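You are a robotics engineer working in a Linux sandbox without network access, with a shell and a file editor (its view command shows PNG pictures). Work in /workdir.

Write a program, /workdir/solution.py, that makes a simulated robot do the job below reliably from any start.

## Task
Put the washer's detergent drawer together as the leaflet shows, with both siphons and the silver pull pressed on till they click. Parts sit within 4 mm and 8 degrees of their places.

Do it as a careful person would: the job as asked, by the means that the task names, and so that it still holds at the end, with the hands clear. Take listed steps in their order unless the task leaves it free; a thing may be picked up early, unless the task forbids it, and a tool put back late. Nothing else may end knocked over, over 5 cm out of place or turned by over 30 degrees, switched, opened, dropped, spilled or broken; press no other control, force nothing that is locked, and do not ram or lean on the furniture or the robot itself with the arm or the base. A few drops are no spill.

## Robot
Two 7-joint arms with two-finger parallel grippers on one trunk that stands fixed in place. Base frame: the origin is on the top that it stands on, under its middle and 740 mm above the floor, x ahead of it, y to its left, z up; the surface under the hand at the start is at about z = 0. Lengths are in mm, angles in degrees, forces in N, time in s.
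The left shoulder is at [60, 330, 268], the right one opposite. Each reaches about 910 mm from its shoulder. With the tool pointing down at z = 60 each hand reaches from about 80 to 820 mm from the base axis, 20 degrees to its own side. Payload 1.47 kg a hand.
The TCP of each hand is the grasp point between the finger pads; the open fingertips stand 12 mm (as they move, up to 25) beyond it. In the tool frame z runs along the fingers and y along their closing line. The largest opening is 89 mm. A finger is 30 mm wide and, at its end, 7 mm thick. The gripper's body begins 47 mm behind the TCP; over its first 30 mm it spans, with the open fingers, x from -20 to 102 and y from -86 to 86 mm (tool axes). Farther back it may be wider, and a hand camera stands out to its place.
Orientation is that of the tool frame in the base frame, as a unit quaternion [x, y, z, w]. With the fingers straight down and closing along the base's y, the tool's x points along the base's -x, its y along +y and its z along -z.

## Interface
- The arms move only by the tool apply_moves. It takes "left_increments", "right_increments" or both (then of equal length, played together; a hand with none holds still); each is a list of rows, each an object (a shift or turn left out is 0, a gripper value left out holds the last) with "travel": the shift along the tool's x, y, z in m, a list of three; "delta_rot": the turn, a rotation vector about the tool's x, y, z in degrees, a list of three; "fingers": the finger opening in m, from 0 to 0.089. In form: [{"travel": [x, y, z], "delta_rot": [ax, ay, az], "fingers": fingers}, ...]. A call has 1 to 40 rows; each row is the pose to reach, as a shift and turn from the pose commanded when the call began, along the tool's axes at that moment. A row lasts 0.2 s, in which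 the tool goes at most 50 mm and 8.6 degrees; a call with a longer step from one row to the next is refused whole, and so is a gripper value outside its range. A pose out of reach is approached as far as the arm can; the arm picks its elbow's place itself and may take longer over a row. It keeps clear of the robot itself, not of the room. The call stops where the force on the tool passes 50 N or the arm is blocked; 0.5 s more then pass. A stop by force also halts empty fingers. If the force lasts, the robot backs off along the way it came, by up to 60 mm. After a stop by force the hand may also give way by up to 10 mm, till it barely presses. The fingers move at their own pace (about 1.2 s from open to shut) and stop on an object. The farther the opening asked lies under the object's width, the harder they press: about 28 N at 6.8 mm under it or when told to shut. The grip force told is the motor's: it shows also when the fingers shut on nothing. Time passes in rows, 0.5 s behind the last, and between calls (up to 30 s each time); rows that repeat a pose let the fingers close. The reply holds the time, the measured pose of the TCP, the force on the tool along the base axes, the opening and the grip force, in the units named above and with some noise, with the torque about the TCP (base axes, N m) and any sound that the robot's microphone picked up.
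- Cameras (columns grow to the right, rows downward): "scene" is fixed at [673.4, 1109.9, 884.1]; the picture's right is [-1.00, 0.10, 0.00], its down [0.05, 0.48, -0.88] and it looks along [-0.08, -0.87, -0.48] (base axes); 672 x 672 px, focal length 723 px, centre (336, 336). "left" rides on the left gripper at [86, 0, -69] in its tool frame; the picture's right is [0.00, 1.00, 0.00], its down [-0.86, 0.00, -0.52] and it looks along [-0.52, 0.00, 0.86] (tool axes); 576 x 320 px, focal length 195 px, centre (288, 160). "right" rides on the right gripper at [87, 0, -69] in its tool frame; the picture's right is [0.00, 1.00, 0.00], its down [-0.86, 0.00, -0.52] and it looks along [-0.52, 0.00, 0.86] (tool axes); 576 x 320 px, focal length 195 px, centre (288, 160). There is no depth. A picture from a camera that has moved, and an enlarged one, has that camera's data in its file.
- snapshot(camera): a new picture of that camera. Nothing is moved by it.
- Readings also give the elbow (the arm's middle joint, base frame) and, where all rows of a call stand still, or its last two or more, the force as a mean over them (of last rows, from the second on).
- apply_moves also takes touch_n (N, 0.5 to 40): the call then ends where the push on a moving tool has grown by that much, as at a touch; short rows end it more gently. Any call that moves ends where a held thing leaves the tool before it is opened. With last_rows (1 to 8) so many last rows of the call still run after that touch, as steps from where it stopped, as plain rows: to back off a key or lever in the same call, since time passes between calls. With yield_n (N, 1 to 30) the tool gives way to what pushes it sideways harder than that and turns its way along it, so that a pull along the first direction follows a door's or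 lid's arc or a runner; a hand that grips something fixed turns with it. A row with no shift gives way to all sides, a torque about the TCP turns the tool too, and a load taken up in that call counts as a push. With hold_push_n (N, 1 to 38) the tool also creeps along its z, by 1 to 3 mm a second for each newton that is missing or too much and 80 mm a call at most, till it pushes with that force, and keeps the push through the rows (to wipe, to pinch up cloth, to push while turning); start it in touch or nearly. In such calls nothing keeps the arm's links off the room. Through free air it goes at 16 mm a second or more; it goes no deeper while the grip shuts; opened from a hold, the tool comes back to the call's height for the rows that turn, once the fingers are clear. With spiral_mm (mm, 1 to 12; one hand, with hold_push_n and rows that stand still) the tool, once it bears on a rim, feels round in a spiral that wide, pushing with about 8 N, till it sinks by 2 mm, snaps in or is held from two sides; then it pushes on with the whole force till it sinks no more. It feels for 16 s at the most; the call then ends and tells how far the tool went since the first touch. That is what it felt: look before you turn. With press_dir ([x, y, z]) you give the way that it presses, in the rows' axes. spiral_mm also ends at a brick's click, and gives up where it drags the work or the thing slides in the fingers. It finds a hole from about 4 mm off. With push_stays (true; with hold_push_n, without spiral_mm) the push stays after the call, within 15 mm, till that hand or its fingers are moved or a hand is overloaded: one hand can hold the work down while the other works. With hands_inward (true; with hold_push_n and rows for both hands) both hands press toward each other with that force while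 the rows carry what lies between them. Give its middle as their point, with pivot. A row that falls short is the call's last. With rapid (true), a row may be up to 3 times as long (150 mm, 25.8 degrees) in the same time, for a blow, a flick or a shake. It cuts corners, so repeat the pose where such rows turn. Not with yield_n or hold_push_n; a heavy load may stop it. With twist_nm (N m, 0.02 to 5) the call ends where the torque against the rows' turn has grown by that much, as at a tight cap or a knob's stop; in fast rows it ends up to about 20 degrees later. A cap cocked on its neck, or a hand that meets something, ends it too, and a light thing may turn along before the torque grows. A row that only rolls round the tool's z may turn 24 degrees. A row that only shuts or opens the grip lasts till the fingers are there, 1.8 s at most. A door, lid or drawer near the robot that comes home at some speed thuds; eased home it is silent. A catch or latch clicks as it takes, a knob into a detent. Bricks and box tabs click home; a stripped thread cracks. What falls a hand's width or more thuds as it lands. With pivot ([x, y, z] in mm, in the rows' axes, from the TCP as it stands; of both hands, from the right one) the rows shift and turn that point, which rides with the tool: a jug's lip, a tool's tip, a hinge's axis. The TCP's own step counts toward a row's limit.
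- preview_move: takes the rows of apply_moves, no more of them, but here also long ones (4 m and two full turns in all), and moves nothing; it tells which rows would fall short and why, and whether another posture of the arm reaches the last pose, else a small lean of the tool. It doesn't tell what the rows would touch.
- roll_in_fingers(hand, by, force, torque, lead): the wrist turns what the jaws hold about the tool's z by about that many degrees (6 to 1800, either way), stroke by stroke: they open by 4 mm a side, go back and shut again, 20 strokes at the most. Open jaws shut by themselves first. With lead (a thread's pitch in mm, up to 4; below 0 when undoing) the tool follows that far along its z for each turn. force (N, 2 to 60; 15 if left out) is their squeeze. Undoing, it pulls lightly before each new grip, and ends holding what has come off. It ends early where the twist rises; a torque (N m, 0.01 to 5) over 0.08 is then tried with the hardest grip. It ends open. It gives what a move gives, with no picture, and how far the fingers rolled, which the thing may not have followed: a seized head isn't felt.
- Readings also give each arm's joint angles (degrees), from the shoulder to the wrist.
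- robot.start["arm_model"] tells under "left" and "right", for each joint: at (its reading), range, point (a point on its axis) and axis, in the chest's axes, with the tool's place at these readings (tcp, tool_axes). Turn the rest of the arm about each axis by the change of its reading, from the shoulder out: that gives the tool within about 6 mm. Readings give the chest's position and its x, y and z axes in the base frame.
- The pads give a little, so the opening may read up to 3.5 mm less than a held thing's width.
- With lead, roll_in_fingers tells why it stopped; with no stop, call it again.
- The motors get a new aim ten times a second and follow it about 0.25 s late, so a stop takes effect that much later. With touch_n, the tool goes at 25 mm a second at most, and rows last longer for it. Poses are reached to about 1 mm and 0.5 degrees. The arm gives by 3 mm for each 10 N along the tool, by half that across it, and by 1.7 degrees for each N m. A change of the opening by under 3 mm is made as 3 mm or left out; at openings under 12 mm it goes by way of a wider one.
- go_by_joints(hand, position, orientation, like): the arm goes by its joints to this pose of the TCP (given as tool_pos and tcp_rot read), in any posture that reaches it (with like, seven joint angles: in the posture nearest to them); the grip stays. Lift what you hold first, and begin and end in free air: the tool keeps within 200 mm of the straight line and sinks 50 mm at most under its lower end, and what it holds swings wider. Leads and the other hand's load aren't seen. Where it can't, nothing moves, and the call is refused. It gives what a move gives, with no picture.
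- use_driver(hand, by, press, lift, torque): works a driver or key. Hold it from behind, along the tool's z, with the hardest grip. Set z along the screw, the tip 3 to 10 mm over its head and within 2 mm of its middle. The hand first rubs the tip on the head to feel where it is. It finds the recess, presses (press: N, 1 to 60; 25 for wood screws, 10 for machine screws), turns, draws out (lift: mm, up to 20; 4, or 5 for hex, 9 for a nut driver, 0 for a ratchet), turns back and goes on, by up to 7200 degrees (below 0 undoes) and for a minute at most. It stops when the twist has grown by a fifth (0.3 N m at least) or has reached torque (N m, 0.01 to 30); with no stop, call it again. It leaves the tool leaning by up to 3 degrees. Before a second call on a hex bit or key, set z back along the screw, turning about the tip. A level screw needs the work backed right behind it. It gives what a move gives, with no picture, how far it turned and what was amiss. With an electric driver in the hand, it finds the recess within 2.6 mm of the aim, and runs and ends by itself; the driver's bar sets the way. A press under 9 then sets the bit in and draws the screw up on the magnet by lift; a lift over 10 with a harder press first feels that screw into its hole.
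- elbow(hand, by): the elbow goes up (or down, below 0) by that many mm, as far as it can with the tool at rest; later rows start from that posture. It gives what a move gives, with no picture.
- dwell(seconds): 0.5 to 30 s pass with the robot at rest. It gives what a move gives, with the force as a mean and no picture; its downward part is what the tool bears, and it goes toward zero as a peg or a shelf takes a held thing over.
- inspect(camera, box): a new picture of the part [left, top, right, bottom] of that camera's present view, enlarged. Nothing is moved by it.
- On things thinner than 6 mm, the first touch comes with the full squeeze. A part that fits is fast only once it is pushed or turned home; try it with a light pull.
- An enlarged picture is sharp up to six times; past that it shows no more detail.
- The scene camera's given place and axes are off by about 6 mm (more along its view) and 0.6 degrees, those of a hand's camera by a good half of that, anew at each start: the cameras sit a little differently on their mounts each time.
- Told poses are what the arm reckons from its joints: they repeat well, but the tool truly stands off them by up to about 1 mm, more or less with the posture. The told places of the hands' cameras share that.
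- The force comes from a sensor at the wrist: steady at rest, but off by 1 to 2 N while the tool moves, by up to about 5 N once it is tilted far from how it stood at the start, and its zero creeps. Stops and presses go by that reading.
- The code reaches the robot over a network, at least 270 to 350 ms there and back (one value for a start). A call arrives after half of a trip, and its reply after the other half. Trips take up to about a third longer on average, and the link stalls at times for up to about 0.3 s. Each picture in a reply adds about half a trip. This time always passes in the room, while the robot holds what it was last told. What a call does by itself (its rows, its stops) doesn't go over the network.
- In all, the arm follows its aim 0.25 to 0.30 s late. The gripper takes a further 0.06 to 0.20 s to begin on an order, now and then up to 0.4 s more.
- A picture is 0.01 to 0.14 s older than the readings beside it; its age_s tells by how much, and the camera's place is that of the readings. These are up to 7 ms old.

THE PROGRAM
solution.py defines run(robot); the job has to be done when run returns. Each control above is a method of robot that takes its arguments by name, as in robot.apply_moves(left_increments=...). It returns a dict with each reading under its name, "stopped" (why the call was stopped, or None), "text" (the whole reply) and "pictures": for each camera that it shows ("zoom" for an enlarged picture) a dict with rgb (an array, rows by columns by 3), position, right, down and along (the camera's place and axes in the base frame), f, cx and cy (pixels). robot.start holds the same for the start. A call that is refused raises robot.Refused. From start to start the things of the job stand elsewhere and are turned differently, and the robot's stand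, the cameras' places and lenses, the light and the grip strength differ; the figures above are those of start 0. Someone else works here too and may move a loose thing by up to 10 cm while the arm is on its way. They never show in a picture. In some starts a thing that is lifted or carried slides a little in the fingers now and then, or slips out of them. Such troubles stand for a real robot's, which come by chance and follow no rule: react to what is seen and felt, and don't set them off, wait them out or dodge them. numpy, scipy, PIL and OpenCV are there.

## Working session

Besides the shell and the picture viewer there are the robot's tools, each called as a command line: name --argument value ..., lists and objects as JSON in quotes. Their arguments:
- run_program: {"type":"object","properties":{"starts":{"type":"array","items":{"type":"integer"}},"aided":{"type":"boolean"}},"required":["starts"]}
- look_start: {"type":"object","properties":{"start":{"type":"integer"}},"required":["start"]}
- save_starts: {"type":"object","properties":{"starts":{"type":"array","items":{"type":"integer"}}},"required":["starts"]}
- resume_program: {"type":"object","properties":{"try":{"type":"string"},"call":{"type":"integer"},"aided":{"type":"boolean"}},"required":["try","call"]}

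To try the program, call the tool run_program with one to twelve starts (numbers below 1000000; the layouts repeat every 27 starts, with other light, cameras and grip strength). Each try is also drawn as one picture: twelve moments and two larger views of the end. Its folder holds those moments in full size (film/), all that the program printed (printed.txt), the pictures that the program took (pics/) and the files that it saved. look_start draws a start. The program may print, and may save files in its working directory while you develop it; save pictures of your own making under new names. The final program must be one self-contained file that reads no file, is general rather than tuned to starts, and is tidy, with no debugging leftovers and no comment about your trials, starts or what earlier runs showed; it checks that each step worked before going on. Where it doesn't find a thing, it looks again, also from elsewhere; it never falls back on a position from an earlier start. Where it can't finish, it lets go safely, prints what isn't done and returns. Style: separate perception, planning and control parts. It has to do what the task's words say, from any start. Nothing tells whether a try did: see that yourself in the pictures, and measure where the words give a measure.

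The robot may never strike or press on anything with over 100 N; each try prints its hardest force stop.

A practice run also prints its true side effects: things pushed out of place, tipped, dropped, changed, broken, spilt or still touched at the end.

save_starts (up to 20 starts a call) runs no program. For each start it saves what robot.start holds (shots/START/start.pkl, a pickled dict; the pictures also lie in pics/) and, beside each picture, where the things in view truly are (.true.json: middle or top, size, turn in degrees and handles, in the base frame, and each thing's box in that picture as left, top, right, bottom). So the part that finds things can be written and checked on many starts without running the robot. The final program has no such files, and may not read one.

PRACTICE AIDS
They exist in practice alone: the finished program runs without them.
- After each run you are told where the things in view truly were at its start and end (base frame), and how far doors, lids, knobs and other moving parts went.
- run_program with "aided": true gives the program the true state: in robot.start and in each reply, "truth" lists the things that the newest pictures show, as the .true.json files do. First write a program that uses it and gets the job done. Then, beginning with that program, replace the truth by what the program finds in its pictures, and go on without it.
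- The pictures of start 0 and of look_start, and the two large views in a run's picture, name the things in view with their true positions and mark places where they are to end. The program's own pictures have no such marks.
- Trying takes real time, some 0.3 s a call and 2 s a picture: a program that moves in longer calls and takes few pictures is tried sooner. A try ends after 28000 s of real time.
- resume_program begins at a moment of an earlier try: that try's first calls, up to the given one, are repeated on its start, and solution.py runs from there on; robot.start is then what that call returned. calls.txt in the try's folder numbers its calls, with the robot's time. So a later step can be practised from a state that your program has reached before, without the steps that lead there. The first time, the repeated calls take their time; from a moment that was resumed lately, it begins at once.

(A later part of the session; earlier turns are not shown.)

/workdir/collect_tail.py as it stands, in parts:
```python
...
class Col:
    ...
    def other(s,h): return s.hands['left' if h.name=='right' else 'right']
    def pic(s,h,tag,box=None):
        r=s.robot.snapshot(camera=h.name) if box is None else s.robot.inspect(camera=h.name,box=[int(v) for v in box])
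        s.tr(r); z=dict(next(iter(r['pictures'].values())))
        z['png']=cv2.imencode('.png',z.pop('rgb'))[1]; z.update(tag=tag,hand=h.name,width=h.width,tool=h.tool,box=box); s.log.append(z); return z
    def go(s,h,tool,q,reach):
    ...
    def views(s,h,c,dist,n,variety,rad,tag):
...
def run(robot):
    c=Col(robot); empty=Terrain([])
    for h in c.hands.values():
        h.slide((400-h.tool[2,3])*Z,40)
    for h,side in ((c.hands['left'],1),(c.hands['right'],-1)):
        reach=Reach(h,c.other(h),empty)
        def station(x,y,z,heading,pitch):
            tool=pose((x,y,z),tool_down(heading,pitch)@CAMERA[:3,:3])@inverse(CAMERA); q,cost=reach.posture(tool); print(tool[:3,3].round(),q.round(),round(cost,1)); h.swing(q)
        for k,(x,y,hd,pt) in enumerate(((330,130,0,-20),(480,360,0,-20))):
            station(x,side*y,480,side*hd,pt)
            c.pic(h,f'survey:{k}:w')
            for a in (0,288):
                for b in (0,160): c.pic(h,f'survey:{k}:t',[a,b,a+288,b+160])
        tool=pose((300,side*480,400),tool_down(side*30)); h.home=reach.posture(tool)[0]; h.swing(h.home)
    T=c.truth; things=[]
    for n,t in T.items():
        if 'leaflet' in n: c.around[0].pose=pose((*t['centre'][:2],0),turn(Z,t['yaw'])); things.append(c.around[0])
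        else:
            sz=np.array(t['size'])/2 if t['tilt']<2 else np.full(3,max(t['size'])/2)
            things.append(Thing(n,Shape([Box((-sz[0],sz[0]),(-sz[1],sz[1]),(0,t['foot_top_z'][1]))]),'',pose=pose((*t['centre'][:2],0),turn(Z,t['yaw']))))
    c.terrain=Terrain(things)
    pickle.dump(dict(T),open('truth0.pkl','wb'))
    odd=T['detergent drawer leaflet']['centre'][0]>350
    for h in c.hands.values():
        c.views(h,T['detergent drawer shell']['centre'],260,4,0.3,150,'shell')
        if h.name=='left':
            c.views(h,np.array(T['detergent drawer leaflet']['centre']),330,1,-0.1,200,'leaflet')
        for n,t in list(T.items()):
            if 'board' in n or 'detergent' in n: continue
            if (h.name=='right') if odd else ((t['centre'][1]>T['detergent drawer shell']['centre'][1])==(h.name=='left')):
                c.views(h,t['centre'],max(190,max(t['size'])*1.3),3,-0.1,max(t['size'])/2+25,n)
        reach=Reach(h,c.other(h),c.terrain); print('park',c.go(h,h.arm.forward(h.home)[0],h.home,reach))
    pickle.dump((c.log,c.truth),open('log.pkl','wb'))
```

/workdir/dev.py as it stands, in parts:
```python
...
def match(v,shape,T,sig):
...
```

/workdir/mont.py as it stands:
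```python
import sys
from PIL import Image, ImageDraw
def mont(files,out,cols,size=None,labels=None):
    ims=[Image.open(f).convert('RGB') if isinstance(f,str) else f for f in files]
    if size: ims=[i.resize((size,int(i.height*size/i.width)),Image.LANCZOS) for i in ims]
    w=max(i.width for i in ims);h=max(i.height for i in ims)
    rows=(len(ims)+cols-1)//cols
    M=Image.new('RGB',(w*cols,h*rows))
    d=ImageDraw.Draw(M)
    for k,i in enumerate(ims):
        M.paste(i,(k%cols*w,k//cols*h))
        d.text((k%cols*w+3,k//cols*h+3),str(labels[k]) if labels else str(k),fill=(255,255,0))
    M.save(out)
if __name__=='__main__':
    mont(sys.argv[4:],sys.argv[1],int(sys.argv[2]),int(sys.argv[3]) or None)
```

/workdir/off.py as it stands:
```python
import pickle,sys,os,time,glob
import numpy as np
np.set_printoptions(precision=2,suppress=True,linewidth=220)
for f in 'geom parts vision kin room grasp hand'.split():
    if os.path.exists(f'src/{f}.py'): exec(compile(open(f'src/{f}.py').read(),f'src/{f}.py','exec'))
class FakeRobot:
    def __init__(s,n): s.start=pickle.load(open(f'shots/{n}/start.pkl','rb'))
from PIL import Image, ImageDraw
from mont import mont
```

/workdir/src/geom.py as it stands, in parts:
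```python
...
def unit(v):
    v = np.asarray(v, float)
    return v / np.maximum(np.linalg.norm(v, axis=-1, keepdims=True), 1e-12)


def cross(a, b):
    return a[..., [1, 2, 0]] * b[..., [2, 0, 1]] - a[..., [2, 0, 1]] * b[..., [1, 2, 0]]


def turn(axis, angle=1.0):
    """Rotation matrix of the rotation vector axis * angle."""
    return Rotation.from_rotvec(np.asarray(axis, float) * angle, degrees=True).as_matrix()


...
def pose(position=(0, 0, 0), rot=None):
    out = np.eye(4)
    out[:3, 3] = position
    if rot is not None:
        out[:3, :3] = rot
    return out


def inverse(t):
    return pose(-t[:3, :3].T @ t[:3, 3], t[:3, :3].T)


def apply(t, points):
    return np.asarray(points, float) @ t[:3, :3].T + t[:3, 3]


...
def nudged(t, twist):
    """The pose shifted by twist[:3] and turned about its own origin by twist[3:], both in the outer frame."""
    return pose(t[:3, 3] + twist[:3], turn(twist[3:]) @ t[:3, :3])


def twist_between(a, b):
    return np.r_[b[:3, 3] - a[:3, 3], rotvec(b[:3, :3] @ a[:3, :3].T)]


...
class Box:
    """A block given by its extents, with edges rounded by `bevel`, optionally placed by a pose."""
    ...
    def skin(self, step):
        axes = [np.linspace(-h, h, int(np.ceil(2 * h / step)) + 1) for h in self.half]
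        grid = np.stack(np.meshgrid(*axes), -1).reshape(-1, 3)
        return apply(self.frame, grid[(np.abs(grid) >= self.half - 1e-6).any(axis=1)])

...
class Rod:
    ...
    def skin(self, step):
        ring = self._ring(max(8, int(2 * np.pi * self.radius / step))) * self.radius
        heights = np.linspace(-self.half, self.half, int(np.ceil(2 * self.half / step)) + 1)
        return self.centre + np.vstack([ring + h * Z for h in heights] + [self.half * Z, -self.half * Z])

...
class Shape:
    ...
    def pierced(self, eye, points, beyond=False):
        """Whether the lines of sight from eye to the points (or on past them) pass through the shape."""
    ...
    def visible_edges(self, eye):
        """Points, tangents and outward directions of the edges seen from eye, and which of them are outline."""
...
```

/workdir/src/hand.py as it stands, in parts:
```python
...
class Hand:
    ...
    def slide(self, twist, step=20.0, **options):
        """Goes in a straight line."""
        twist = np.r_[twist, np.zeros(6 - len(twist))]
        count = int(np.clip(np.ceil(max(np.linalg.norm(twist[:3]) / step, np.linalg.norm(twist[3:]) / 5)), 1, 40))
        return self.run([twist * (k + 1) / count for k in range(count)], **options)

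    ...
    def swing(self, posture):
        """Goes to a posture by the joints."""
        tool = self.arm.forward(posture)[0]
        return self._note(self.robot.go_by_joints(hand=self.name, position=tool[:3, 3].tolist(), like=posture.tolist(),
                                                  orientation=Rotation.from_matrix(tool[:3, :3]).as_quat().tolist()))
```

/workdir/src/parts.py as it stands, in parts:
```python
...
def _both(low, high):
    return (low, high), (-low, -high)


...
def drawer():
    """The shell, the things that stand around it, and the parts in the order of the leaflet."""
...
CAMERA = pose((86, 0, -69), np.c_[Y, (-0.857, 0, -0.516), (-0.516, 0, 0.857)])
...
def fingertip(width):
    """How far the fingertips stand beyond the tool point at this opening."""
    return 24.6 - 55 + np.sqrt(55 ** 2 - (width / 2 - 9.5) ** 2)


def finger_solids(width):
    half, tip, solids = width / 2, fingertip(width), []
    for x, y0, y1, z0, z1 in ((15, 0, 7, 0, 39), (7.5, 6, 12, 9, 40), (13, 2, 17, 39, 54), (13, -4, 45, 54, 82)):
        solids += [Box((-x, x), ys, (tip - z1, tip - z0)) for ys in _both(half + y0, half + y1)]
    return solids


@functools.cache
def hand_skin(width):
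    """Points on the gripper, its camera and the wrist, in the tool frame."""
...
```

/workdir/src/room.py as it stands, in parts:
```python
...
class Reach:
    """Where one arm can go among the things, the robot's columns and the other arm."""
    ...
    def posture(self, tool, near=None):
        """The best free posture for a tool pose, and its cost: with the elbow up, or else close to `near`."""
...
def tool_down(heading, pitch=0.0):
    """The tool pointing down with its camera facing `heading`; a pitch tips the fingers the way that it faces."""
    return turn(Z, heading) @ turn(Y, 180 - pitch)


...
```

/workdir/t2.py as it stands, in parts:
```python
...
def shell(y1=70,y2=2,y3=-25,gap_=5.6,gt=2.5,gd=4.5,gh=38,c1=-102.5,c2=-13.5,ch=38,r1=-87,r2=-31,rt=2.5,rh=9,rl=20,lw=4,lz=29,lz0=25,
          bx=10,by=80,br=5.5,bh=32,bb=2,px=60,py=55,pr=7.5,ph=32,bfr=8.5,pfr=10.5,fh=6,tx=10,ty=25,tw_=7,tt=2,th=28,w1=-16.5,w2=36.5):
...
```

```bash
cd /workdir && python3 - <<'E'
s=open('collect_tail.py').read()
s=s.replace("box=box); s.log","box=box,truth=dict(s.truth)); s.log")
a=s.index("    for h in c.hands.values():\n        h.slide((400"); b=s.index("    T=c.truth")
s=s[:a]+'''    for h in c.hands.values():
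        h.slide((350-h.tool[2,3])*Z,40)
    for h,side in ((c.hands['left'],1),(c.hands['right'],-1)):
        h.home=Reach(h,c.other(h),empty).posture(pose((330,side*450,360),tool_down(180)))[0]; h.swing(h.home)
    for h,side in ((c.hands['left'],1),(c.hands['right'],-1)):
        reach=Reach(h,c.other(h),empty)
        for k,(x,y,z,pt) in enumerate(((620,130,450,-15),(630,380,440,-30))):
            tool=pose((x,side*y,z),tool_down(180,pt)@CAMERA[:3,:3])@inverse(CAMERA); h.swing(reach.posture(tool)[0])
            c.pic(h,f'survey:{k}:w')
            for a in (0,288):
                for b in (0,160): c.pic(h,f'survey:{k}:t',[a,b,a+288,b+160])
        h.swing(h.home)
'''+s[b:]
s=s.replace('''        if h.name=='left':
            c.views(h,np.array(T['detergent drawer leaflet']['centre']),330,1,-0.1,200,'leaflet')
''','').replace("c.views(h,t['centre'],","t=c.truth[n]; c.views(h,t['centre'],")
open('collect_tail.py','w').write(s)
E
cat src/geom.py src/parts.py src/kin.py src/room.py src/hand.py collect_tail.py > solution.py
```

```text
(no output)
```

run_program --starts '[0,2,17,20]' --aided true

```text
start 0: the program ran to its end; ended at 170 s after 148 calls; force stops 0; side effects: none; picture: runs/013_start0/film.png
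truly, at the start (base frame, mm): detergent drawer shell middle [566.0, 53.0, 20.0], turned -104.0 degrees; teal flap middle [616.0, -166.0, 35.0], turned 86.0 degrees; dark sieve middle [608.0, -266.0, 35.0], turned 86.0 degrees; orange flap middle [615.0, 245.0, 35.0], turned 90.0 degrees; gel cup middle [528.0, 301.0, 32.0], turned 2.0 degrees; slotted cover middle [406.0, 353.0, 22.0], turned 49.0 degrees; release catch middle [535.0, 230.0, 32.0], turned -110.0 degrees; drawer front panel middle [438.0, -204.0, 43.0], turned 86.0 degrees; blue siphon middle [577.0, 240.0, 18.0], turned -152.0 degrees; pink siphon middle [614.0, 349.0, 20.0], turned 79.0 degrees; silver drawer pull middle [667.0, -334.0, 17.0], turned 139.0 degrees; detergent drawer leaflet middle [230.0, -41.0, 133.0], turned 102.0 degrees; insert board middle [530.0, 295.0, 11.0], turned 90.0 degrees; panel board middle [537.0, -211.0, 11.0], turned 86.0 degrees
truly, at the end (base frame, mm): detergent drawer shell middle [566.0, 53.0, 20.0], turned -104.0 degrees; teal flap middle [616.0, -166.0, 35.0], turned 86.0 degrees; dark sieve middle [608.0, -266.0, 35.0], turned 86.0 degrees; orange flap middle [615.0, 245.0, 35.0], turned 90.0 degrees; gel cup middle [528.0, 301.0, 32.0], turned 2.0 degrees; slotted cover middle [406.0, 353.0, 22.0], turned 49.0 degrees; release catch middle [535.0, 230.0, 32.0], turned -110.0 degrees; drawer front panel middle [438.0, -204.0, 43.0], turned 86.0 degrees; blue siphon middle [577.0, 240.0, 18.0], turned -152.0 degrees; pink siphon middle [614.0, 349.0, 20.0], turned 79.0 degrees; silver drawer pull middle [667.0, -334.0, 17.0], turned 139.0 degrees; insert board middle [530.0, 295.0, 11.0], turned 90.0 degrees
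park True
park True

start 2: the program ran to its end; ended at 190 s after 149 calls; force stops 0; side effects: none; picture: runs/013_start2/film.png
truly, at the start (base frame, mm): detergent drawer shell middle [547.0, 29.0, 20.0], turned 109.0 degrees; teal flap middle [605.0, -170.0, 35.0], turned 90.0 degrees; dark sieve middle [605.0, -270.0, 35.0], turned 90.0 degrees; orange flap middle [615.0, 245.0, 35.0], turned 90.0 degrees; gel cup middle [445.0, 245.0, 32.0], turned 90.0 degrees; slotted cover middle [415.0, 353.0, 24.0], turned -43.0 degrees; release catch middle [699.0, 355.0, 7.0], turned -77.0 degrees; drawer front panel middle [530.0, -221.0, 43.0], turned 91.0 degrees; blue siphon middle [537.0, 279.0, 18.0], turned -112.0 degrees; pink siphon middle [519.0, 212.0, 19.0], turned -169.0 degrees; silver drawer pull middle [676.0, -265.0, 16.0], turned -95.0 degrees; detergent drawer leaflet middle [218.0, 25.0, 133.0], turned 92.0 degrees; insert board middle [530.0, 295.0, 11.0], turned 90.0 degrees; panel board middle [530.0, -220.0, 11.0], turned 90.0 degrees
truly, at the end (base frame, mm): detergent drawer shell middle [547.0, 29.0, 20.0], turned 109.0 degrees; teal flap middle [605.0, -170.0, 35.0], turned 90.0 degrees; dark sieve middle [605.0, -270.0, 35.0], turned 90.0 degrees; orange flap middle [615.0, 245.0, 35.0], turned 90.0 degrees; gel cup middle [445.0, 245.0, 32.0], turned 90.0 degrees; slotted cover middle [415.0, 353.0, 24.0], turned -43.0 degrees; release catch middle [699.0, 355.0, 7.0], turned -77.0 degrees; drawer front panel middle [530.0, -221.0, 43.0], turned 91.0 degrees; blue siphon middle [537.0, 279.0, 18.0], turned -112.0 degrees; pink siphon middle [519.0, 212.0, 19.0], turned -169.0 degrees; silver drawer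 pull middle [676.0, -265.0, 16.0], turned -95.0 degrees; insert board middle [530.0, 295.0, 11.0], turned 90.0 degrees
park True
park True

start 17: the program ran to its end; ended at 196 s after 157 calls; force stops 0; side effects: none; picture: runs/013_start17/film.png
truly, at the start (base frame, mm): detergent drawer shell middle [512.0, 27.0, 20.0], turned 94.0 degrees; teal flap middle [555.0, -170.0, 35.0], turned 90.0 degrees; dark sieve middle [555.0, -270.0, 35.0], turned 90.0 degrees; orange flap middle [566.0, 241.0, 35.0], turned 90.0 degrees; gel cup middle [455.0, 216.0, 32.0], turned 62.0 degrees; slotted cover middle [491.0, 319.0, 19.0], turned -4.0 degrees; release catch middle [541.0, 314.0, 32.0], turned -77.0 degrees; drawer front panel middle [423.0, -261.0, 43.0], turned 88.0 degrees; blue siphon middle [597.0, 266.0, 18.0], turned 73.0 degrees; pink siphon middle [612.0, 354.0, 18.0], turned -89.0 degrees; silver drawer pull middle [637.0, -227.0, 10.0], turned 72.0 degrees; insert board middle [481.0, 291.0, 11.0], turned 90.0 degrees; panel board middle [480.0, -220.0, 11.0], turned 90.0 degrees; detergent drawer leaflet middle [173.0, -46.0, 133.0], turned 92.0 degrees
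truly, at the end (base frame, mm): detergent drawer shell middle [512.0, 27.0, 20.0], turned 94.0 degrees; teal flap middle [555.0, -170.0, 35.0], turned 90.0 degrees; dark sieve middle [555.0, -270.0, 35.0], turned 90.0 degrees; orange flap middle [566.0, 241.0, 35.0], turned 90.0 degrees; gel cup middle [455.0, 216.0, 32.0], turned 62.0 degrees; slotted cover middle [491.0, 319.0, 19.0], turned -4.0 degrees; release catch middle [541.0, 314.0, 32.0], turned -77.0 degrees; drawer front panel middle [423.0, -261.0, 43.0], turned 88.0 degrees; blue siphon middle [597.0, 266.0, 18.0], turned 73.0 degrees; pink siphon middle [612.0, 354.0, 18.0], turned -89.0 degrees; silver drawer pull middle [637.0, -227.0, 10.0], turned 72.0 degrees; insert board middle [481.0, 291.0, 11.0], turned 90.0 degrees; panel board middle [480.0, -220.0, 11.0], turned 90.0 degrees
park True
park True

start 20: the program ran to its end; ended at 203 s after 158 calls; force stops 0; side effects: none; picture: runs/013_start20/film.png
truly, at the start (base frame, mm): detergent drawer shell middle [536.0, -267.0, 20.0], turned 92.0 degrees; teal flap middle [338.0, -315.0, 35.0], turned 6.0 degrees; dark sieve middle [239.0, -326.0, 35.0], turned 6.0 degrees; orange flap middle [738.0, -305.0, 35.0], turned 1.0 degrees; gel cup middle [734.0, -135.0, 32.0], turned 1.0 degrees; slotted cover middle [828.0, -127.0, 26.0], turned 108.0 degrees; release catch middle [698.0, -338.0, 32.0], turned -107.0 degrees; drawer front panel middle [269.0, -148.0, 43.0], turned 6.0 degrees; blue siphon middle [797.0, -187.0, 18.0], turned -152.0 degrees; pink siphon middle [728.0, -265.0, 20.0], turned 43.0 degrees; silver drawer pull middle [165.0, -248.0, 18.0], turned 52.0 degrees; detergent drawer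 leaflet middle [495.0, 102.0, 133.0], turned -19.0 degrees; insert board middle [786.0, -218.0, 11.0], turned 1.0 degrees; panel board middle [280.0, -246.0, 11.0], turned 6.0 degrees
truly, at the end (base frame, mm): detergent drawer shell middle [536.0, -267.0, 20.0], turned 92.0 degrees; teal flap middle [338.0, -315.0, 35.0], turned 6.0 degrees; dark sieve middle [239.0, -326.0, 35.0], turned 6.0 degrees; orange flap middle [738.0, -305.0, 35.0], turned 1.0 degrees; gel cup middle [734.0, -135.0, 32.0], turned 1.0 degrees; slotted cover middle [828.0, -127.0, 26.0], turned 108.0 degrees; release catch middle [698.0, -338.0, 32.0], turned -107.0 degrees; drawer front panel middle [269.0, -148.0, 43.0], turned 6.0 degrees; blue siphon middle [797.0, -187.0, 18.0], turned -152.0 degrees; pink siphon middle [728.0, -265.0, 20.0], turned 43.0 degrees; silver drawer pull middle [165.0, -248.0, 18.0], turned 52.0 degrees; panel board middle [280.0, -246.0, 11.0], turned 6.0 degrees
park True
refused it found no way there; nothing moved
park True
```

```bash
cd /workdir && cat > t7.py <<'E'
exec(open('off.py').read())
ims=[];lab=[]
for s in (0,2,17,20):
    log,truth=pickle.load(open(f'runs/013_start{s}/log.pkl','rb'))
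    W=[z for z in log if z['tag'].endswith('w') and 'survey' in z['tag']]
    ims+=[Image.fromarray(cv2.imdecode(z['png'],1)) for z in W]; lab+=[z['hand']+z['tag'] for z in W]
mont(ims,'pics/m.png',4,384,lab)
ims=[];lab=[]
for s in (0,2,17,20):
    log,truth=pickle.load(open(f'runs/013_start{s}/log.pkl','rb'))
    W=[z for z in log if z['tag'].endswith('z') and ('pull' in z['tag'] or 'sieve:1' in z['tag'])]
    ims+=[Image.fromarray(cv2.imdecode(z['png'],1)) for z in W]; lab+=[z['hand']+z['tag'] for z in W]
mont(ims,'pics/m2.png',4,384,lab)
E
python3 t7.py
```

```text
(no output)
```

View /workdir/pics/m.png

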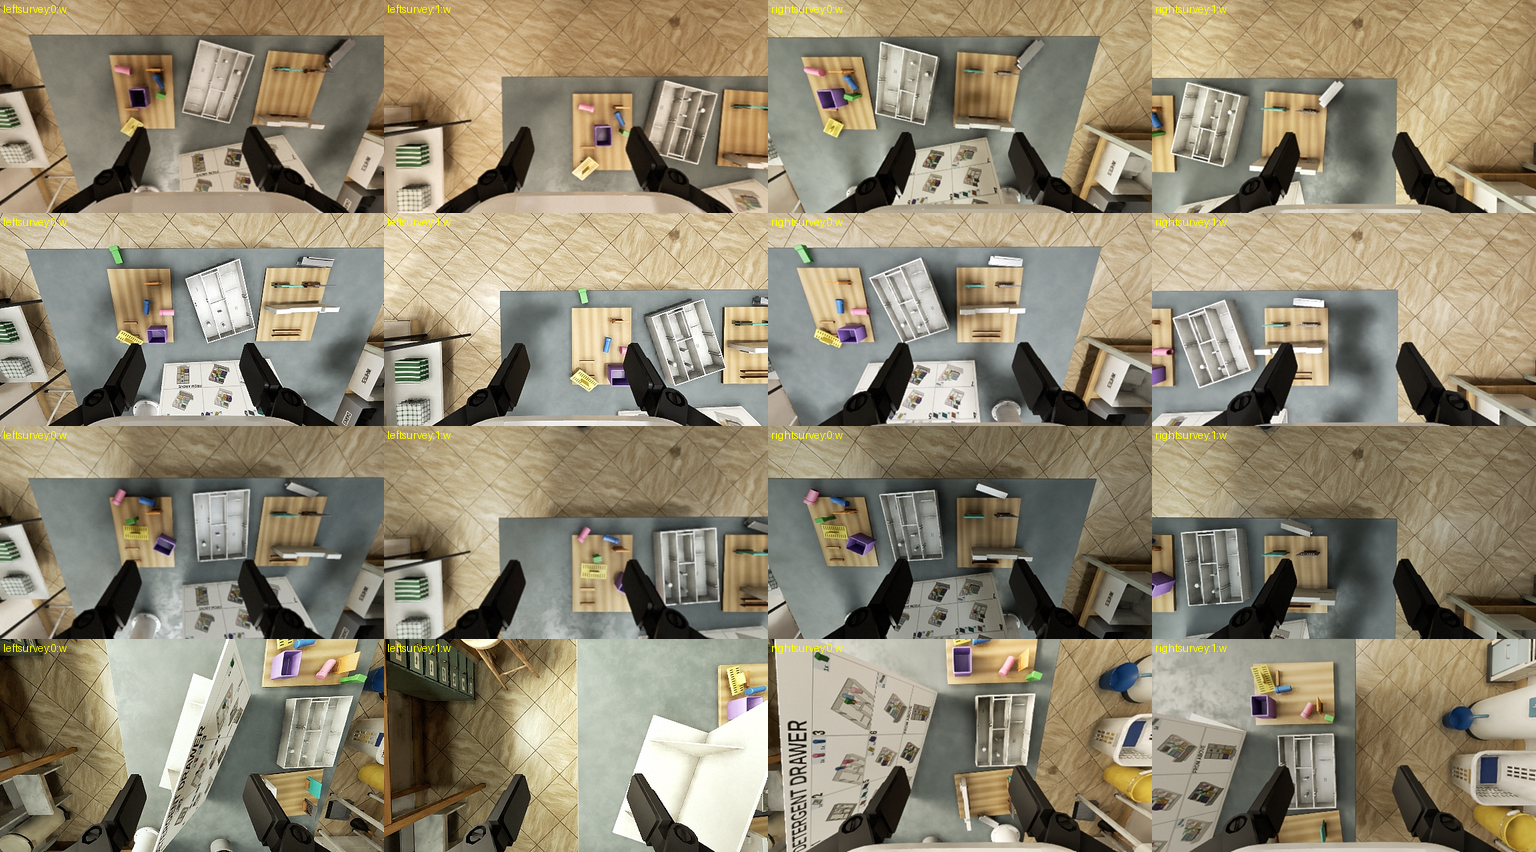

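View /workdir/pics/m2.png

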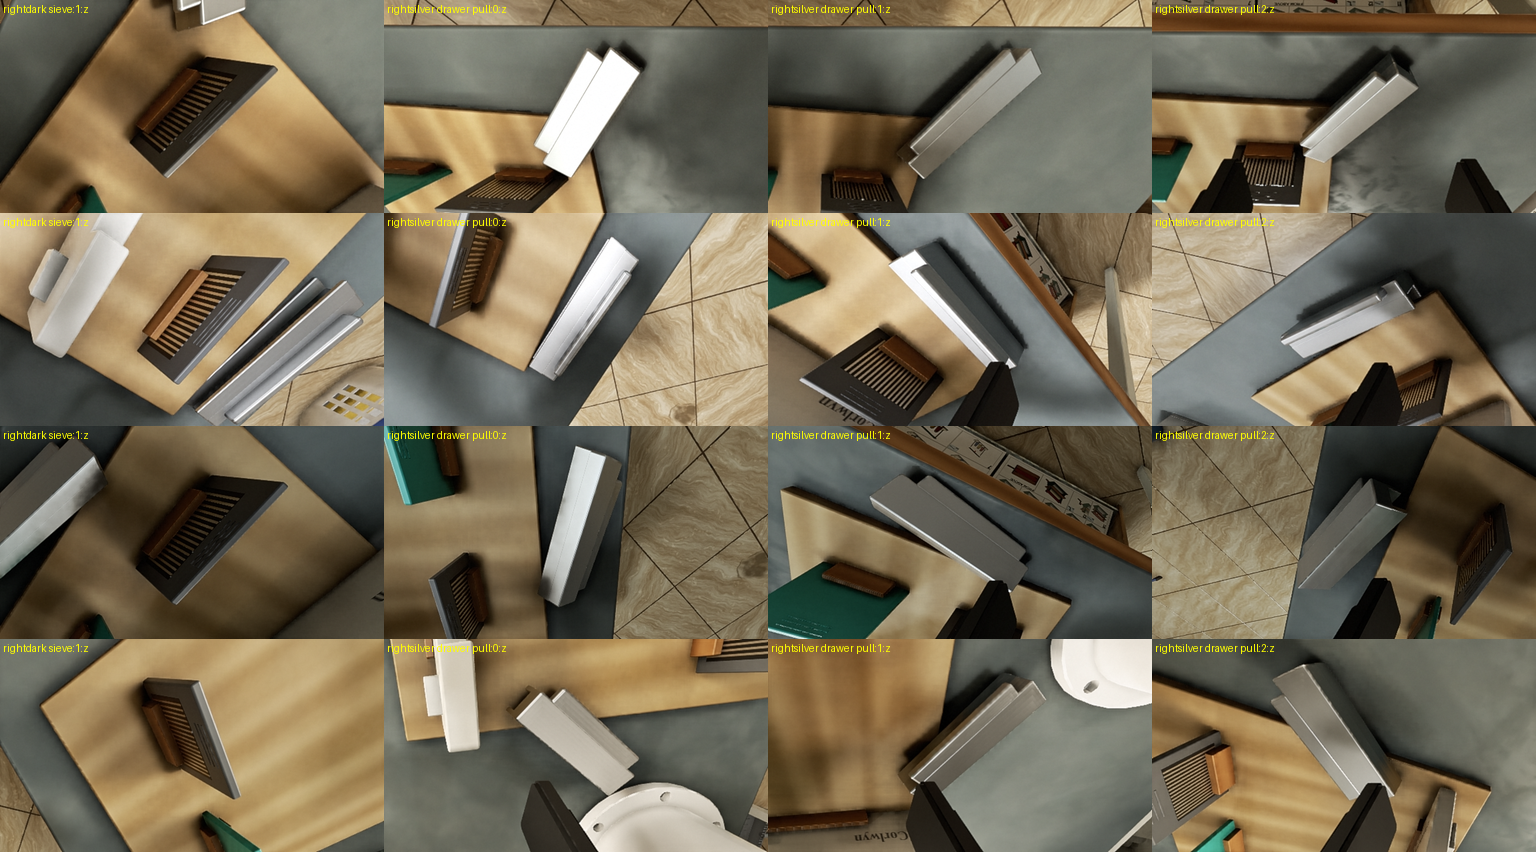

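```bash
cd /workdir
cat > src/vision.py <<'E'


# ======================================================================================================================
# Perception
# ======================================================================================================================
class View:
    """A picture from a hand's camera, whose told place is corrected by that hand's `mount`."""

    def __init__(self, picture, hand):
        self.hand, self.tool, self.width = hand, hand.tool, hand.width
        self.f, self.centre = picture["f"], np.array([picture["cx"], picture["cy"]]) - 0.5
        axes = np.array([picture["right"], picture["down"], picture["along"]]).T
        self.told = pose(picture["position"], Rotation.from_matrix(axes).as_matrix())
        self.rgb, self.size = picture["rgb"], np.array(picture["rgb"].shape[1::-1])

    @property
    def camera(self):
        return self.told @ self.hand.mount

    def project(self, points):
        q = apply(inverse(self.camera), points)
        return self.centre + self.f * q[..., :2] / np.maximum(q[..., 2:], 8)

    def grain(self, point):
        """The size of a pixel at this point."""
        return max(apply(inverse(self.camera), point)[2], 40) / self.f

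    def silhouette(self, solids, at, margin):
        mask = np.zeros(self.size[::-1], np.uint8)
        for solid in solids:
            corners = np.clip(self.project(apply(at, solid.skin(400.0))), -9000, 9000)
            hull = cv2.convexHull(corners.round().astype(np.int32))
            cv2.fillConvexPoly(mask, hull, 1)
            cv2.polylines(mask, [hull], True, 1, 1 + 2 * int(margin))
        return mask > 0

    @functools.cached_property
    def clear(self):
        """Where the gripper doesn't cover the picture."""
        return ~self.silhouette(finger_solids(self.width)[:6] + finger_links(self.width), self.tool, 2 + self.f / 90)

    @functools.cached_property
    def tones(self):
        return np.log(cv2.GaussianBlur(self.rgb.astype(np.float32), (0, 0), 0.8) + 20)

    def open_at(self, pixels):
        inside = ((pixels > 2) & (pixels < self.size - 3)).all(axis=-1)
        x, y = np.clip(pixels.round(), 0, self.size - 1).astype(int).T
        return inside & self.clear[y, x]


def _sample(image, pixels):
    return cv2.remap(image, pixels.astype(np.float32), None, cv2.INTER_LINEAR, borderMode=cv2.BORDER_REPLICATE)


@dataclass
class Match:
    """Points on a thing's edges, the picture's normals to them, and how far off and how plain the picture's edges are."""
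    view: View
    points: np.ndarray
    normals: np.ndarray
    offsets: np.ndarray
    strengths: np.ndarray
    outline: np.ndarray


def match_edges(view, shape, at, reach, others):
    """Looks for the picture's edges within about `reach` mm of those that the shape would show at this pose."""
    eye = view.camera[:3, 3]
    points, tangents, outward, outline, _ = shape.visible_edges(apply(inverse(at), eye))
    keep = view.open_at(view.project(apply(at, points)))
    for other in others:
        if keep.any():
            local = inverse(other.pose)
            keep[keep] = ~other.shape.pierced(apply(local, eye), apply(local @ at, points[keep]))
    if not keep.any():
        return None
    points, tangents, outward = apply(at, points[keep]), tangents[keep] @ at[:3, :3].T, outward[keep] @ at[:3, :3].T
    pixels = view.project(points)
    along = unit(view.project(points + 0.1 * tangents) - pixels)
    normals = along[:, ::-1] * (1, -1)
    normals *= np.sign(((view.project(points + 0.1 * outward) - pixels) * normals).sum(1))[:, None]
    sigma = max(reach / view.grain(points.mean(axis=0)), 1.0)
    steps = np.arange(-int(2.5 * sigma + 3), int(2.5 * sigma + 3) + 1)
    lines = pixels[:, None] + steps[:, None] * normals[:, None]
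    profiles = sum(_sample(view.tones, lines + k * along[:, None]) for k in (-2.5, 0, 2.5)) / 3
    slope, steps = np.linalg.norm(profiles[:, 2:] - profiles[:, :-2], axis=2) / 2, steps[1:-1]
    peaks = np.zeros_like(slope)
    peaks[:, 1:-1] = slope[:, 1:-1] * ((slope[:, 1:-1] >= slope[:, 2:]) & (slope[:, 1:-1] > slope[:, :-2]))
    plain = peaks ** 2 / (peaks ** 2 + FAINT_EDGE ** 2)
    best = np.clip((np.sqrt(plain * peaks / (peaks + 0.2)) * np.exp(-0.5 * (steps / sigma) ** 2)).argmax(axis=1), 1, len(steps) - 2)
    rows = np.arange(len(best))
    a, b, c = (slope[rows, best + k] for k in (-1, 0, 1))
    offsets = steps[best] + np.clip(0.5 * (a - c) / np.minimum(a - 2 * b + c, -1e-6), -1, 1)
    return Match(view, points, normals, offsets, plain[rows, best], outline[keep])


FAINT_EDGE = 0.04


def _jacobians(match, pivot):
    """How the edge points move along their normals (in pixels) with a twist of the thing, and of the camera."""
    camera = match.view.camera
    q = apply(inverse(camera), match.points)
    n = match.normals
    g = np.c_[n, -(n * q[:, :2]).sum(1) / q[:, 2]] * match.view.f / q[:, 2:]
    world = g @ camera[:3, :3].T
    return np.c_[world, np.radians(cross(match.points - pivot, world))], -np.c_[g, np.radians(cross(q, g))]


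def _solve(jacobian, offsets, weights, noise, stiffness, pull):
    """The step that best explains the offsets, with little heed to those far off, against a Gaussian prior."""
    step = np.zeros(len(pull))
    for _ in range(5):
        heed = weights / (1 + ((offsets - jacobian @ step) / noise) ** 2) ** 2 / noise ** 2
        step = np.linalg.solve(jacobian.T @ (jacobian * heed[:, None]) + stiffness,
                               jacobian.T @ (heed * offsets) + stiffness @ pull)
    return step


def fit(shape, guess, views, play, reaches, others=(), axes=np.eye(3), hands=()):
    """Moves a shape from a guessed pose onto the pictures' edges, and corrects the mounts of `hands` along with it.

    `play` tells how far the guess may be off, in shifts and turns along `axes`.
    """
    at, centre = guess, pose(shape.middle)
    frame = np.kron(np.eye(2), axes)
    stiffness = np.diag(np.r_[np.zeros(6), np.tile(1 / np.array(MOUNT_PLAY) ** 2, len(hands))])
    stiffness[:6, :6] = frame @ np.diag(1 / np.array(play, float) ** 2) @ frame.T
    for reach in reaches:
        matches = [m for m in (match_edges(view, shape, at, reach, others) for view in views) if m]
        if not matches:
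            break
        pivot, rows, noise = apply(at, shape.middle), [], []
        for m in matches:
            by_thing, by_camera = _jacobians(m, pivot)
            rows.append(np.hstack([by_thing] + [by_camera * (hand is m.view.hand) for hand in hands]))
            noise.append(np.full(len(by_thing), np.hypot(0.8 * reach / m.view.grain(pivot), 0.7)))
        pull = np.concatenate([twist_between(at @ centre, guess @ centre)]
                              + [twist_between(np.eye(4), inverse(hand.mount)) for hand in hands])
        step = _solve(np.vstack(rows), np.concatenate([m.offsets for m in matches]),
                      0.3 * np.concatenate([m.strengths for m in matches]), np.concatenate(noise), stiffness, pull)
        at = nudged(at @ centre, step[:6]) @ inverse(centre)
        for hand, twist in zip(hands, step[6:].reshape(-1, 6)):
            hand.mount = hand.mount @ nudged(np.eye(4), twist)
    return at


MOUNT_PLAY = (4, 4, 4, 0.5, 0.5, 0.5)


def support(shape, at, views, others=(), reach=0.5):
    """The share of the shape's edges in view that the pictures bear out, and how many samples were in view."""
    hits, weights = 0.0, 0.0
    for view in views:
        m = match_edges(view, shape, at, reach, others)
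        if m:
            sigma = np.hypot(reach / view.grain(m.points.mean(axis=0)), 0.6)
            weight = np.where(m.outline, 1.0, 0.5)
            hits += (weight * m.strengths * np.exp(-0.5 * (m.offsets / sigma) ** 2)).sum()
            weights += weight.sum()
    return hits / (weights + 5), weights
E
python3 - <<'E'
s=open('/workdir/src/parts.py').read()
s=s.replace('''@functools.cache
def hand_skin''','''def finger_links(width):
    """What else of the gripper shows in its own camera."""
    half, tip = width / 2, fingertip(width)
    links = [Box((-11, 11), ys, (max(tip - 70, -50), tip - 45)) for ys in _both(half - 4, half + 36)]
    return links + [Box((10, 31), (-55, 55), (-50, -45))]


@functools.cache
def hand_skin''')
open('/workdir/src/parts.py','w').write(s)
E
cat >> off.py <<'E'
class FH:
    def __init__(s,n): s.name=n; s.mount=np.eye(4); s.white=np.zeros(3)
def load(run):
    log,truth=pickle.load(open(f'runs/{run}/log.pkl','rb')); H={n:FH(n) for n in ('left','right')}; V=[]
    for z in log:
        h=H[z['hand']]; h.tool,h.width=z['tool'],z['width']; z['rgb']=cv2.imdecode(z['png'],1)
        v=View(z,h); v.tag=z['tag']; v.truth=z.get('truth'); V.append(v)
    return H,V,truth
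TN={'shell':'detergent drawer shell','leaflet':'detergent drawer leaflet','front panel':'drawer front panel','silver pull':'silver drawer pull'}
def tn(t): return TN.get(t.name,t.name)
def overlay(v,items,scale=1,mask=True):
    im=v.rgb.copy()
    if mask: im[~v.clear]=im[~v.clear]//2+np.uint8([0,0,100])
    im=cv2.resize(im,None,fx=scale,fy=scale,interpolation=cv2.INTER_CUBIC)
    for shape,T in items:
        if T is None: continue
        P,t,o,outl,idx=shape.visible_edges(apply(inverse(T),v.camera[:3,3]))
        for u,ol in zip((v.project(apply(T,P))+.5)*scale-.5,outl):
            if abs(u).max()<5000: cv2.circle(im,tuple(int(x) for x in np.round(u*16)),12,(255,0,0) if ol else (0,255,255),-1,cv2.LINE_AA,4)
    return Image.fromarray(im)
E
cat > t7.py <<'E'
exec(open('off.py').read())
ims=[];cal={}
for s in (0,2,17,20):
    H,V,T=load(f'013_start{s}'); shell,around,parts=drawer(); t=T[tn(shell)]
    at=pose((*t['centre'][:2],0),turn(Z,t['yaw']))
    for h in H.values():
        vs=[v for v in V if v.hand is h and v.tag.startswith('shell') and v.tag.endswith('z')]
        t0=time.time()
        a=fit(shell.shape,at,vs,(10,10,.3,.1,.1,3),(6,6,4,4,2.5,2.5,1.5,1,.7,.5,.4),hands=[h])
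        print(s,h.name,len(vs),twist_between(at,a),'mount',twist_between(np.eye(4),h.mount),[round(support(shell.shape,a,[v])[0],2) for v in vs],round(time.time()-t0,1))
        cal[s,h.name]=h.mount; cal[s,h.name,'shell']=a
        ims.append(overlay(vs[1],[(shell.shape,a)]))
    t=T[tn(around[0])]
    v=[v for v in V if v.tag=='survey:0:w'][1]
    ims.append(overlay(v,[(x.shape,pose((*T[tn(x)]['centre'][:2],0),turn(Z,T[tn(x)]['yaw']))) for x in around]))
pickle.dump(cal,open('cal13.pkl','wb'))
mont(ims,'pics/m.png',3)
E
python3 t7.py
```

```text
0 left 4 [ 0.2   0.58 -0.05 -0.    0.01 -0.31] mount [-3.74  2.29 -9.3  -0.16  0.01  0.09] [np.float64(0.66), np.float64(0.71), np.float64(0.64), np.float64(0.68)] 0.5
0 right 4 [ 0.21  0.92 -0.42  0.04 -0.1  -0.28] mount [-2.67 -2.21 -6.72 -0.09  0.23 -0.06] [np.float64(0.69), np.float64(0.75), np.float64(0.71), np.float64(0.68)] 0.4
2 left 4 [-0.25  0.4  -0.02 -0.04 -0.06  0.03] mount [-0.03 -0.54 -5.63 -0.29 -0.13  0.09] [np.float64(0.79), np.float64(0.8), np.float64(0.8), np.float64(0.8)] 0.5
2 right 4 [ 0.44 -0.69 -0.16  0.07  0.07 -0.01] mount [-2.7   2.82  0.11  0.13  0.08  0.2 ] [np.float64(0.7), np.float64(0.71), np.float64(0.74), np.float64(0.72)] 0.4
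17 left 4 [ 0.05 -1.07  0.   -0.03  0.04  0.34] mount [ 2.44 -3.37 -0.69 -0.38 -0.12  0.13] [np.float64(0.65), np.float64(0.72), np.float64(0.7), np.float64(0.69)] 0.5
17 right 4 [ 0.5   0.   -0.44  0.    0.08  0.41] mount [-1.07 -0.68 -1.69  0.06 -0.07 -0.22] [np.float64(0.73), np.float64(0.8), np.float64(0.79), np.float64(0.74)] 0.4
20 left 4 [-0.86  0.52 -0.37 -0.13  0.08 -0.26] mount [-1.05 -3.02 -1.62  0.08 -0.42  0.31] [np.float64(0.78), np.float64(0.77), np.float64(0.77), np.float64(0.76)] 0.5
20 right 4 [-0.6  -1.41 -0.02 -0.07 -0.   -0.34] mount [ 0.22  3.91 -0.25 -0.19  0.27  0.34] [np.float64(0.64), np.float64(0.76), np.float64(0.77), np.float64(0.68)] 0.4
```

View /workdir/pics/m.png

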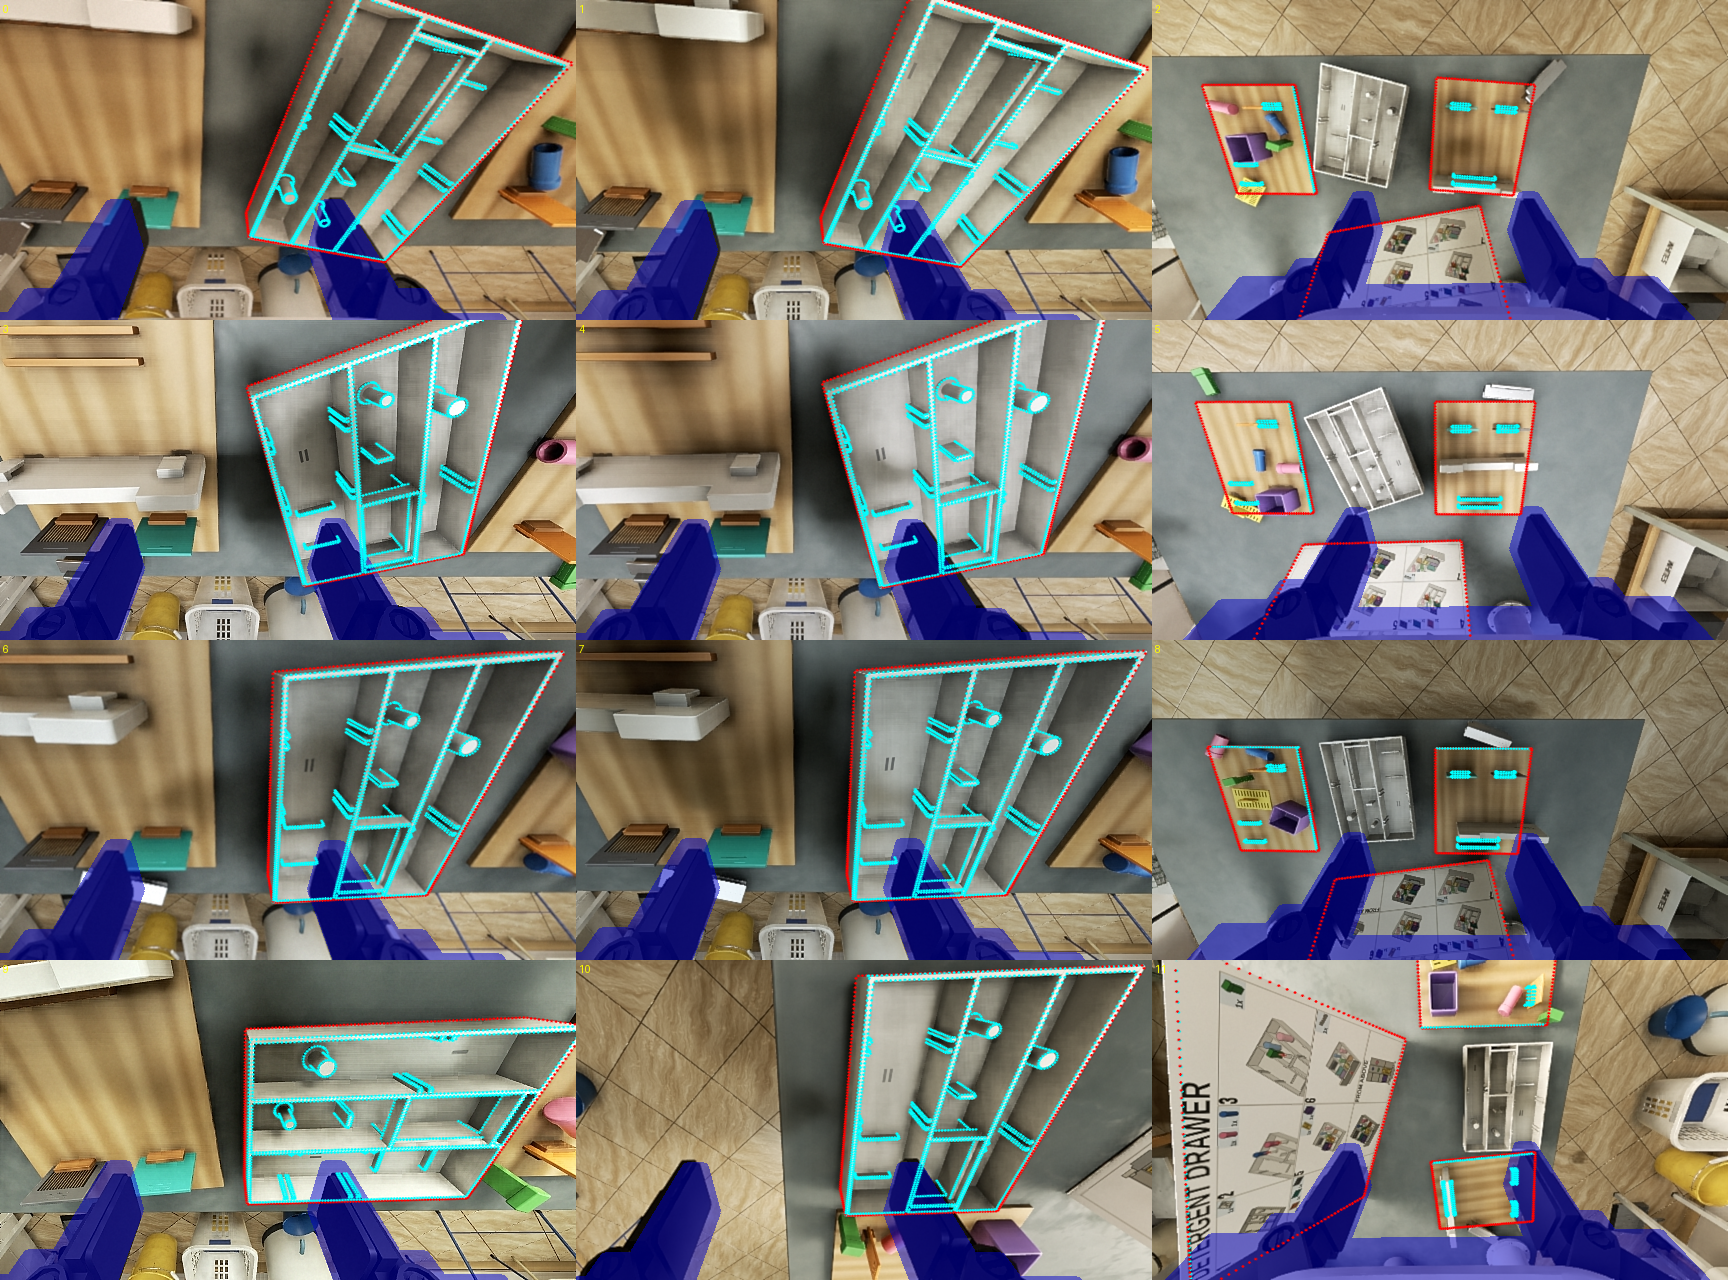

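```bash
cd /workdir && cat > t7.py <<'E'
exec(open('off.py').read())
cal=pickle.load(open('cal13.pkl','rb'))
from collections import defaultdict
D=defaultdict(list)
def chroma(rgb):
    l=np.log(rgb.astype(np.float32)+8); return np.stack([l[...,0]-l[...,1],l[...,2]-l[...,1],l.mean(-1)],-1)
for s in (0,2,17,20):
    H,V,T=load(f'013_start{s}'); shell,around,parts=drawer()
    for h in H.values():
        h.mount=cal[s,h.name]
        vs=[v for v in V if v.hand is h and v.tag.startswith('shell') and v.tag.endswith('z')]
        w=[np.median(chroma(v.rgb[v.silhouette(shell.shape.solids,cal[s,h.name,'shell'],0)&v.clear]),axis=0) for v in vs]
        print(s,h.name,'white',*w); h.white=np.mean(w,0)*[1,1,0]
    for v in V:
        n=v.tag.split(':')[0]
        if not v.tag.endswith('z'): continue
        c=chroma(cv2.GaussianBlur(v.rgb,(0,0),1))-v.hand.white
        if n=='shell':
            D['shell'].append(c[v.silhouette(shell.shape.solids,cal[s,v.hand.name,'shell'],0)&v.clear][::150]); 
            for k,P in (('wood',apply(pose((*T['panel board']['centre'][:2],8),turn(Z,T['panel board']['yaw'])),np.random.uniform(-90,90,(100,3))*[1,.5,0])),('table',apply(cal[s,'left','shell'],np.random.uniform(-1,1,(100,3))*[80,5,0]+[0,140*(1 if s else -1),0]))):
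                u=v.project(P); u=u[v.open_at(u)].astype(int); D[k].append(c[u[:,1],u[:,0]])
            continue
        u=v.project(np.array(T[n]['centre'])+np.random.randn(100,3)*4); u=u[v.open_at(u)].astype(int); D[n].append(c[u[:,1],u[:,0]])
im=Image.new('RGB',(1000,1000),'white'); d=ImageDraw.Draw(im)
col={'shell':'gray','wood':'brown','table':'black','teal flap':'teal','dark sieve':'navy','orange flap':'orange','gel cup':'purple','slotted cover':'gold','release catch':'green','drawer front panel':'silver','blue siphon':'blue','pink siphon':'hotpink','silver drawer pull':'cyan'}
for k,a in D.items():
    a=np.vstack(a); print(k,np.percentile(a,[15,50,85],axis=0).T.ravel())
    for p in a[::max(1,len(a)//500)]: x,y=500+p[0]*250,500-p[1]*250; d.ellipse([x-1.5,y-1.5,x+1.5,y+1.5],fill=col[k])
for k in np.arange(-2,2.1,.5): d.line([500+k*250,0,500+k*250,1000],fill=(220,220,220)); d.line([0,500+k*250,1000,500+k*250],fill=(220,220,220))
im.save('pics/m.png')
E
python3 t7.py
```

```text
0 left white [ 0.1  -0.15  5.  ] [ 0.11 -0.18  4.69] [ 0.09 -0.14  4.97] [ 0.1  -0.17  4.86]
0 right white [ 0.04 -0.13  5.01] [ 0.04 -0.13  5.01] [ 0.04 -0.14  4.87] [ 0.04 -0.13  4.92]
2 left white [ 0.01 -0.05  5.13] [ 0.02 -0.07  4.95] [ 0.01 -0.06  5.09] [ 0.02 -0.08  4.85]
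2 right white [ 0.02 -0.06  4.92] [ 0.01 -0.05  5.12] [ 0.02 -0.06  4.96] [ 0.02 -0.05  5.04]
17 left white [ 0.   -0.05  4.98] [ 0.   -0.07  4.7 ] [-0.01 -0.05  5.04] [ 0.   -0.07  4.84]
17 right white [ 0.   -0.08  4.72] [-0.02 -0.06  4.83] [ 0.   -0.08  4.72] [-0.01 -0.07  4.7 ]
20 left white [-0.01 -0.09  5.09] [ 0.   -0.11  5.11] [ 0.   -0.1   5.18] [ 0.   -0.14  4.76]
20 right white [ 0.03 -0.1   5.02] [ 0.04 -0.14  4.75] [ 0.04 -0.12  4.83] [ 0.05 -0.13  4.99]
shell [-0.02  0.    0.02 -0.04  0.    0.04  4.47  4.94  5.29]
wood [ 0.09  0.15  0.19 -0.33 -0.27 -0.17  4.72  4.95  5.16]
table [-0.07 -0.02  0.02 -0.04  0.02  0.05  4.14  4.71  5.2 ]
orange flap [ 0.22  0.44  0.61 -0.95 -0.85 -0.44  4.2   4.62  5.02]
gel cup [0.09 0.21 0.42 0.34 0.56 0.93 3.37 4.35 5.14]
slotted cover [ 0.02  0.09  0.18 -0.97 -0.73 -0.37  4.51  4.98  5.27]
release catch [-0.62 -0.55 -0.39 -0.82 -0.73 -0.46  4.11  4.58  4.98]
blue siphon [-0.56 -0.48 -0.3   0.29  0.41  0.51  4.35  4.83  5.17]
pink siphon [0.15 0.31 0.51 0.15 0.2  0.23 5.01 5.26 5.44]
teal flap [-0.92 -0.74 -0.5  -0.18 -0.14 -0.03  3.83  4.18  4.82]
dark sieve [ 0.12  0.25  0.36 -0.47 -0.31 -0.13  3.41  3.9   4.38]
drawer front panel [-0.01  0.02  0.11 -0.15 -0.    0.04  4.71  5.16  5.32]
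silver drawer pull [-0.03 -0.01  0.02 -0.01  0.05  0.08  4.53  5.05  5.44]
```

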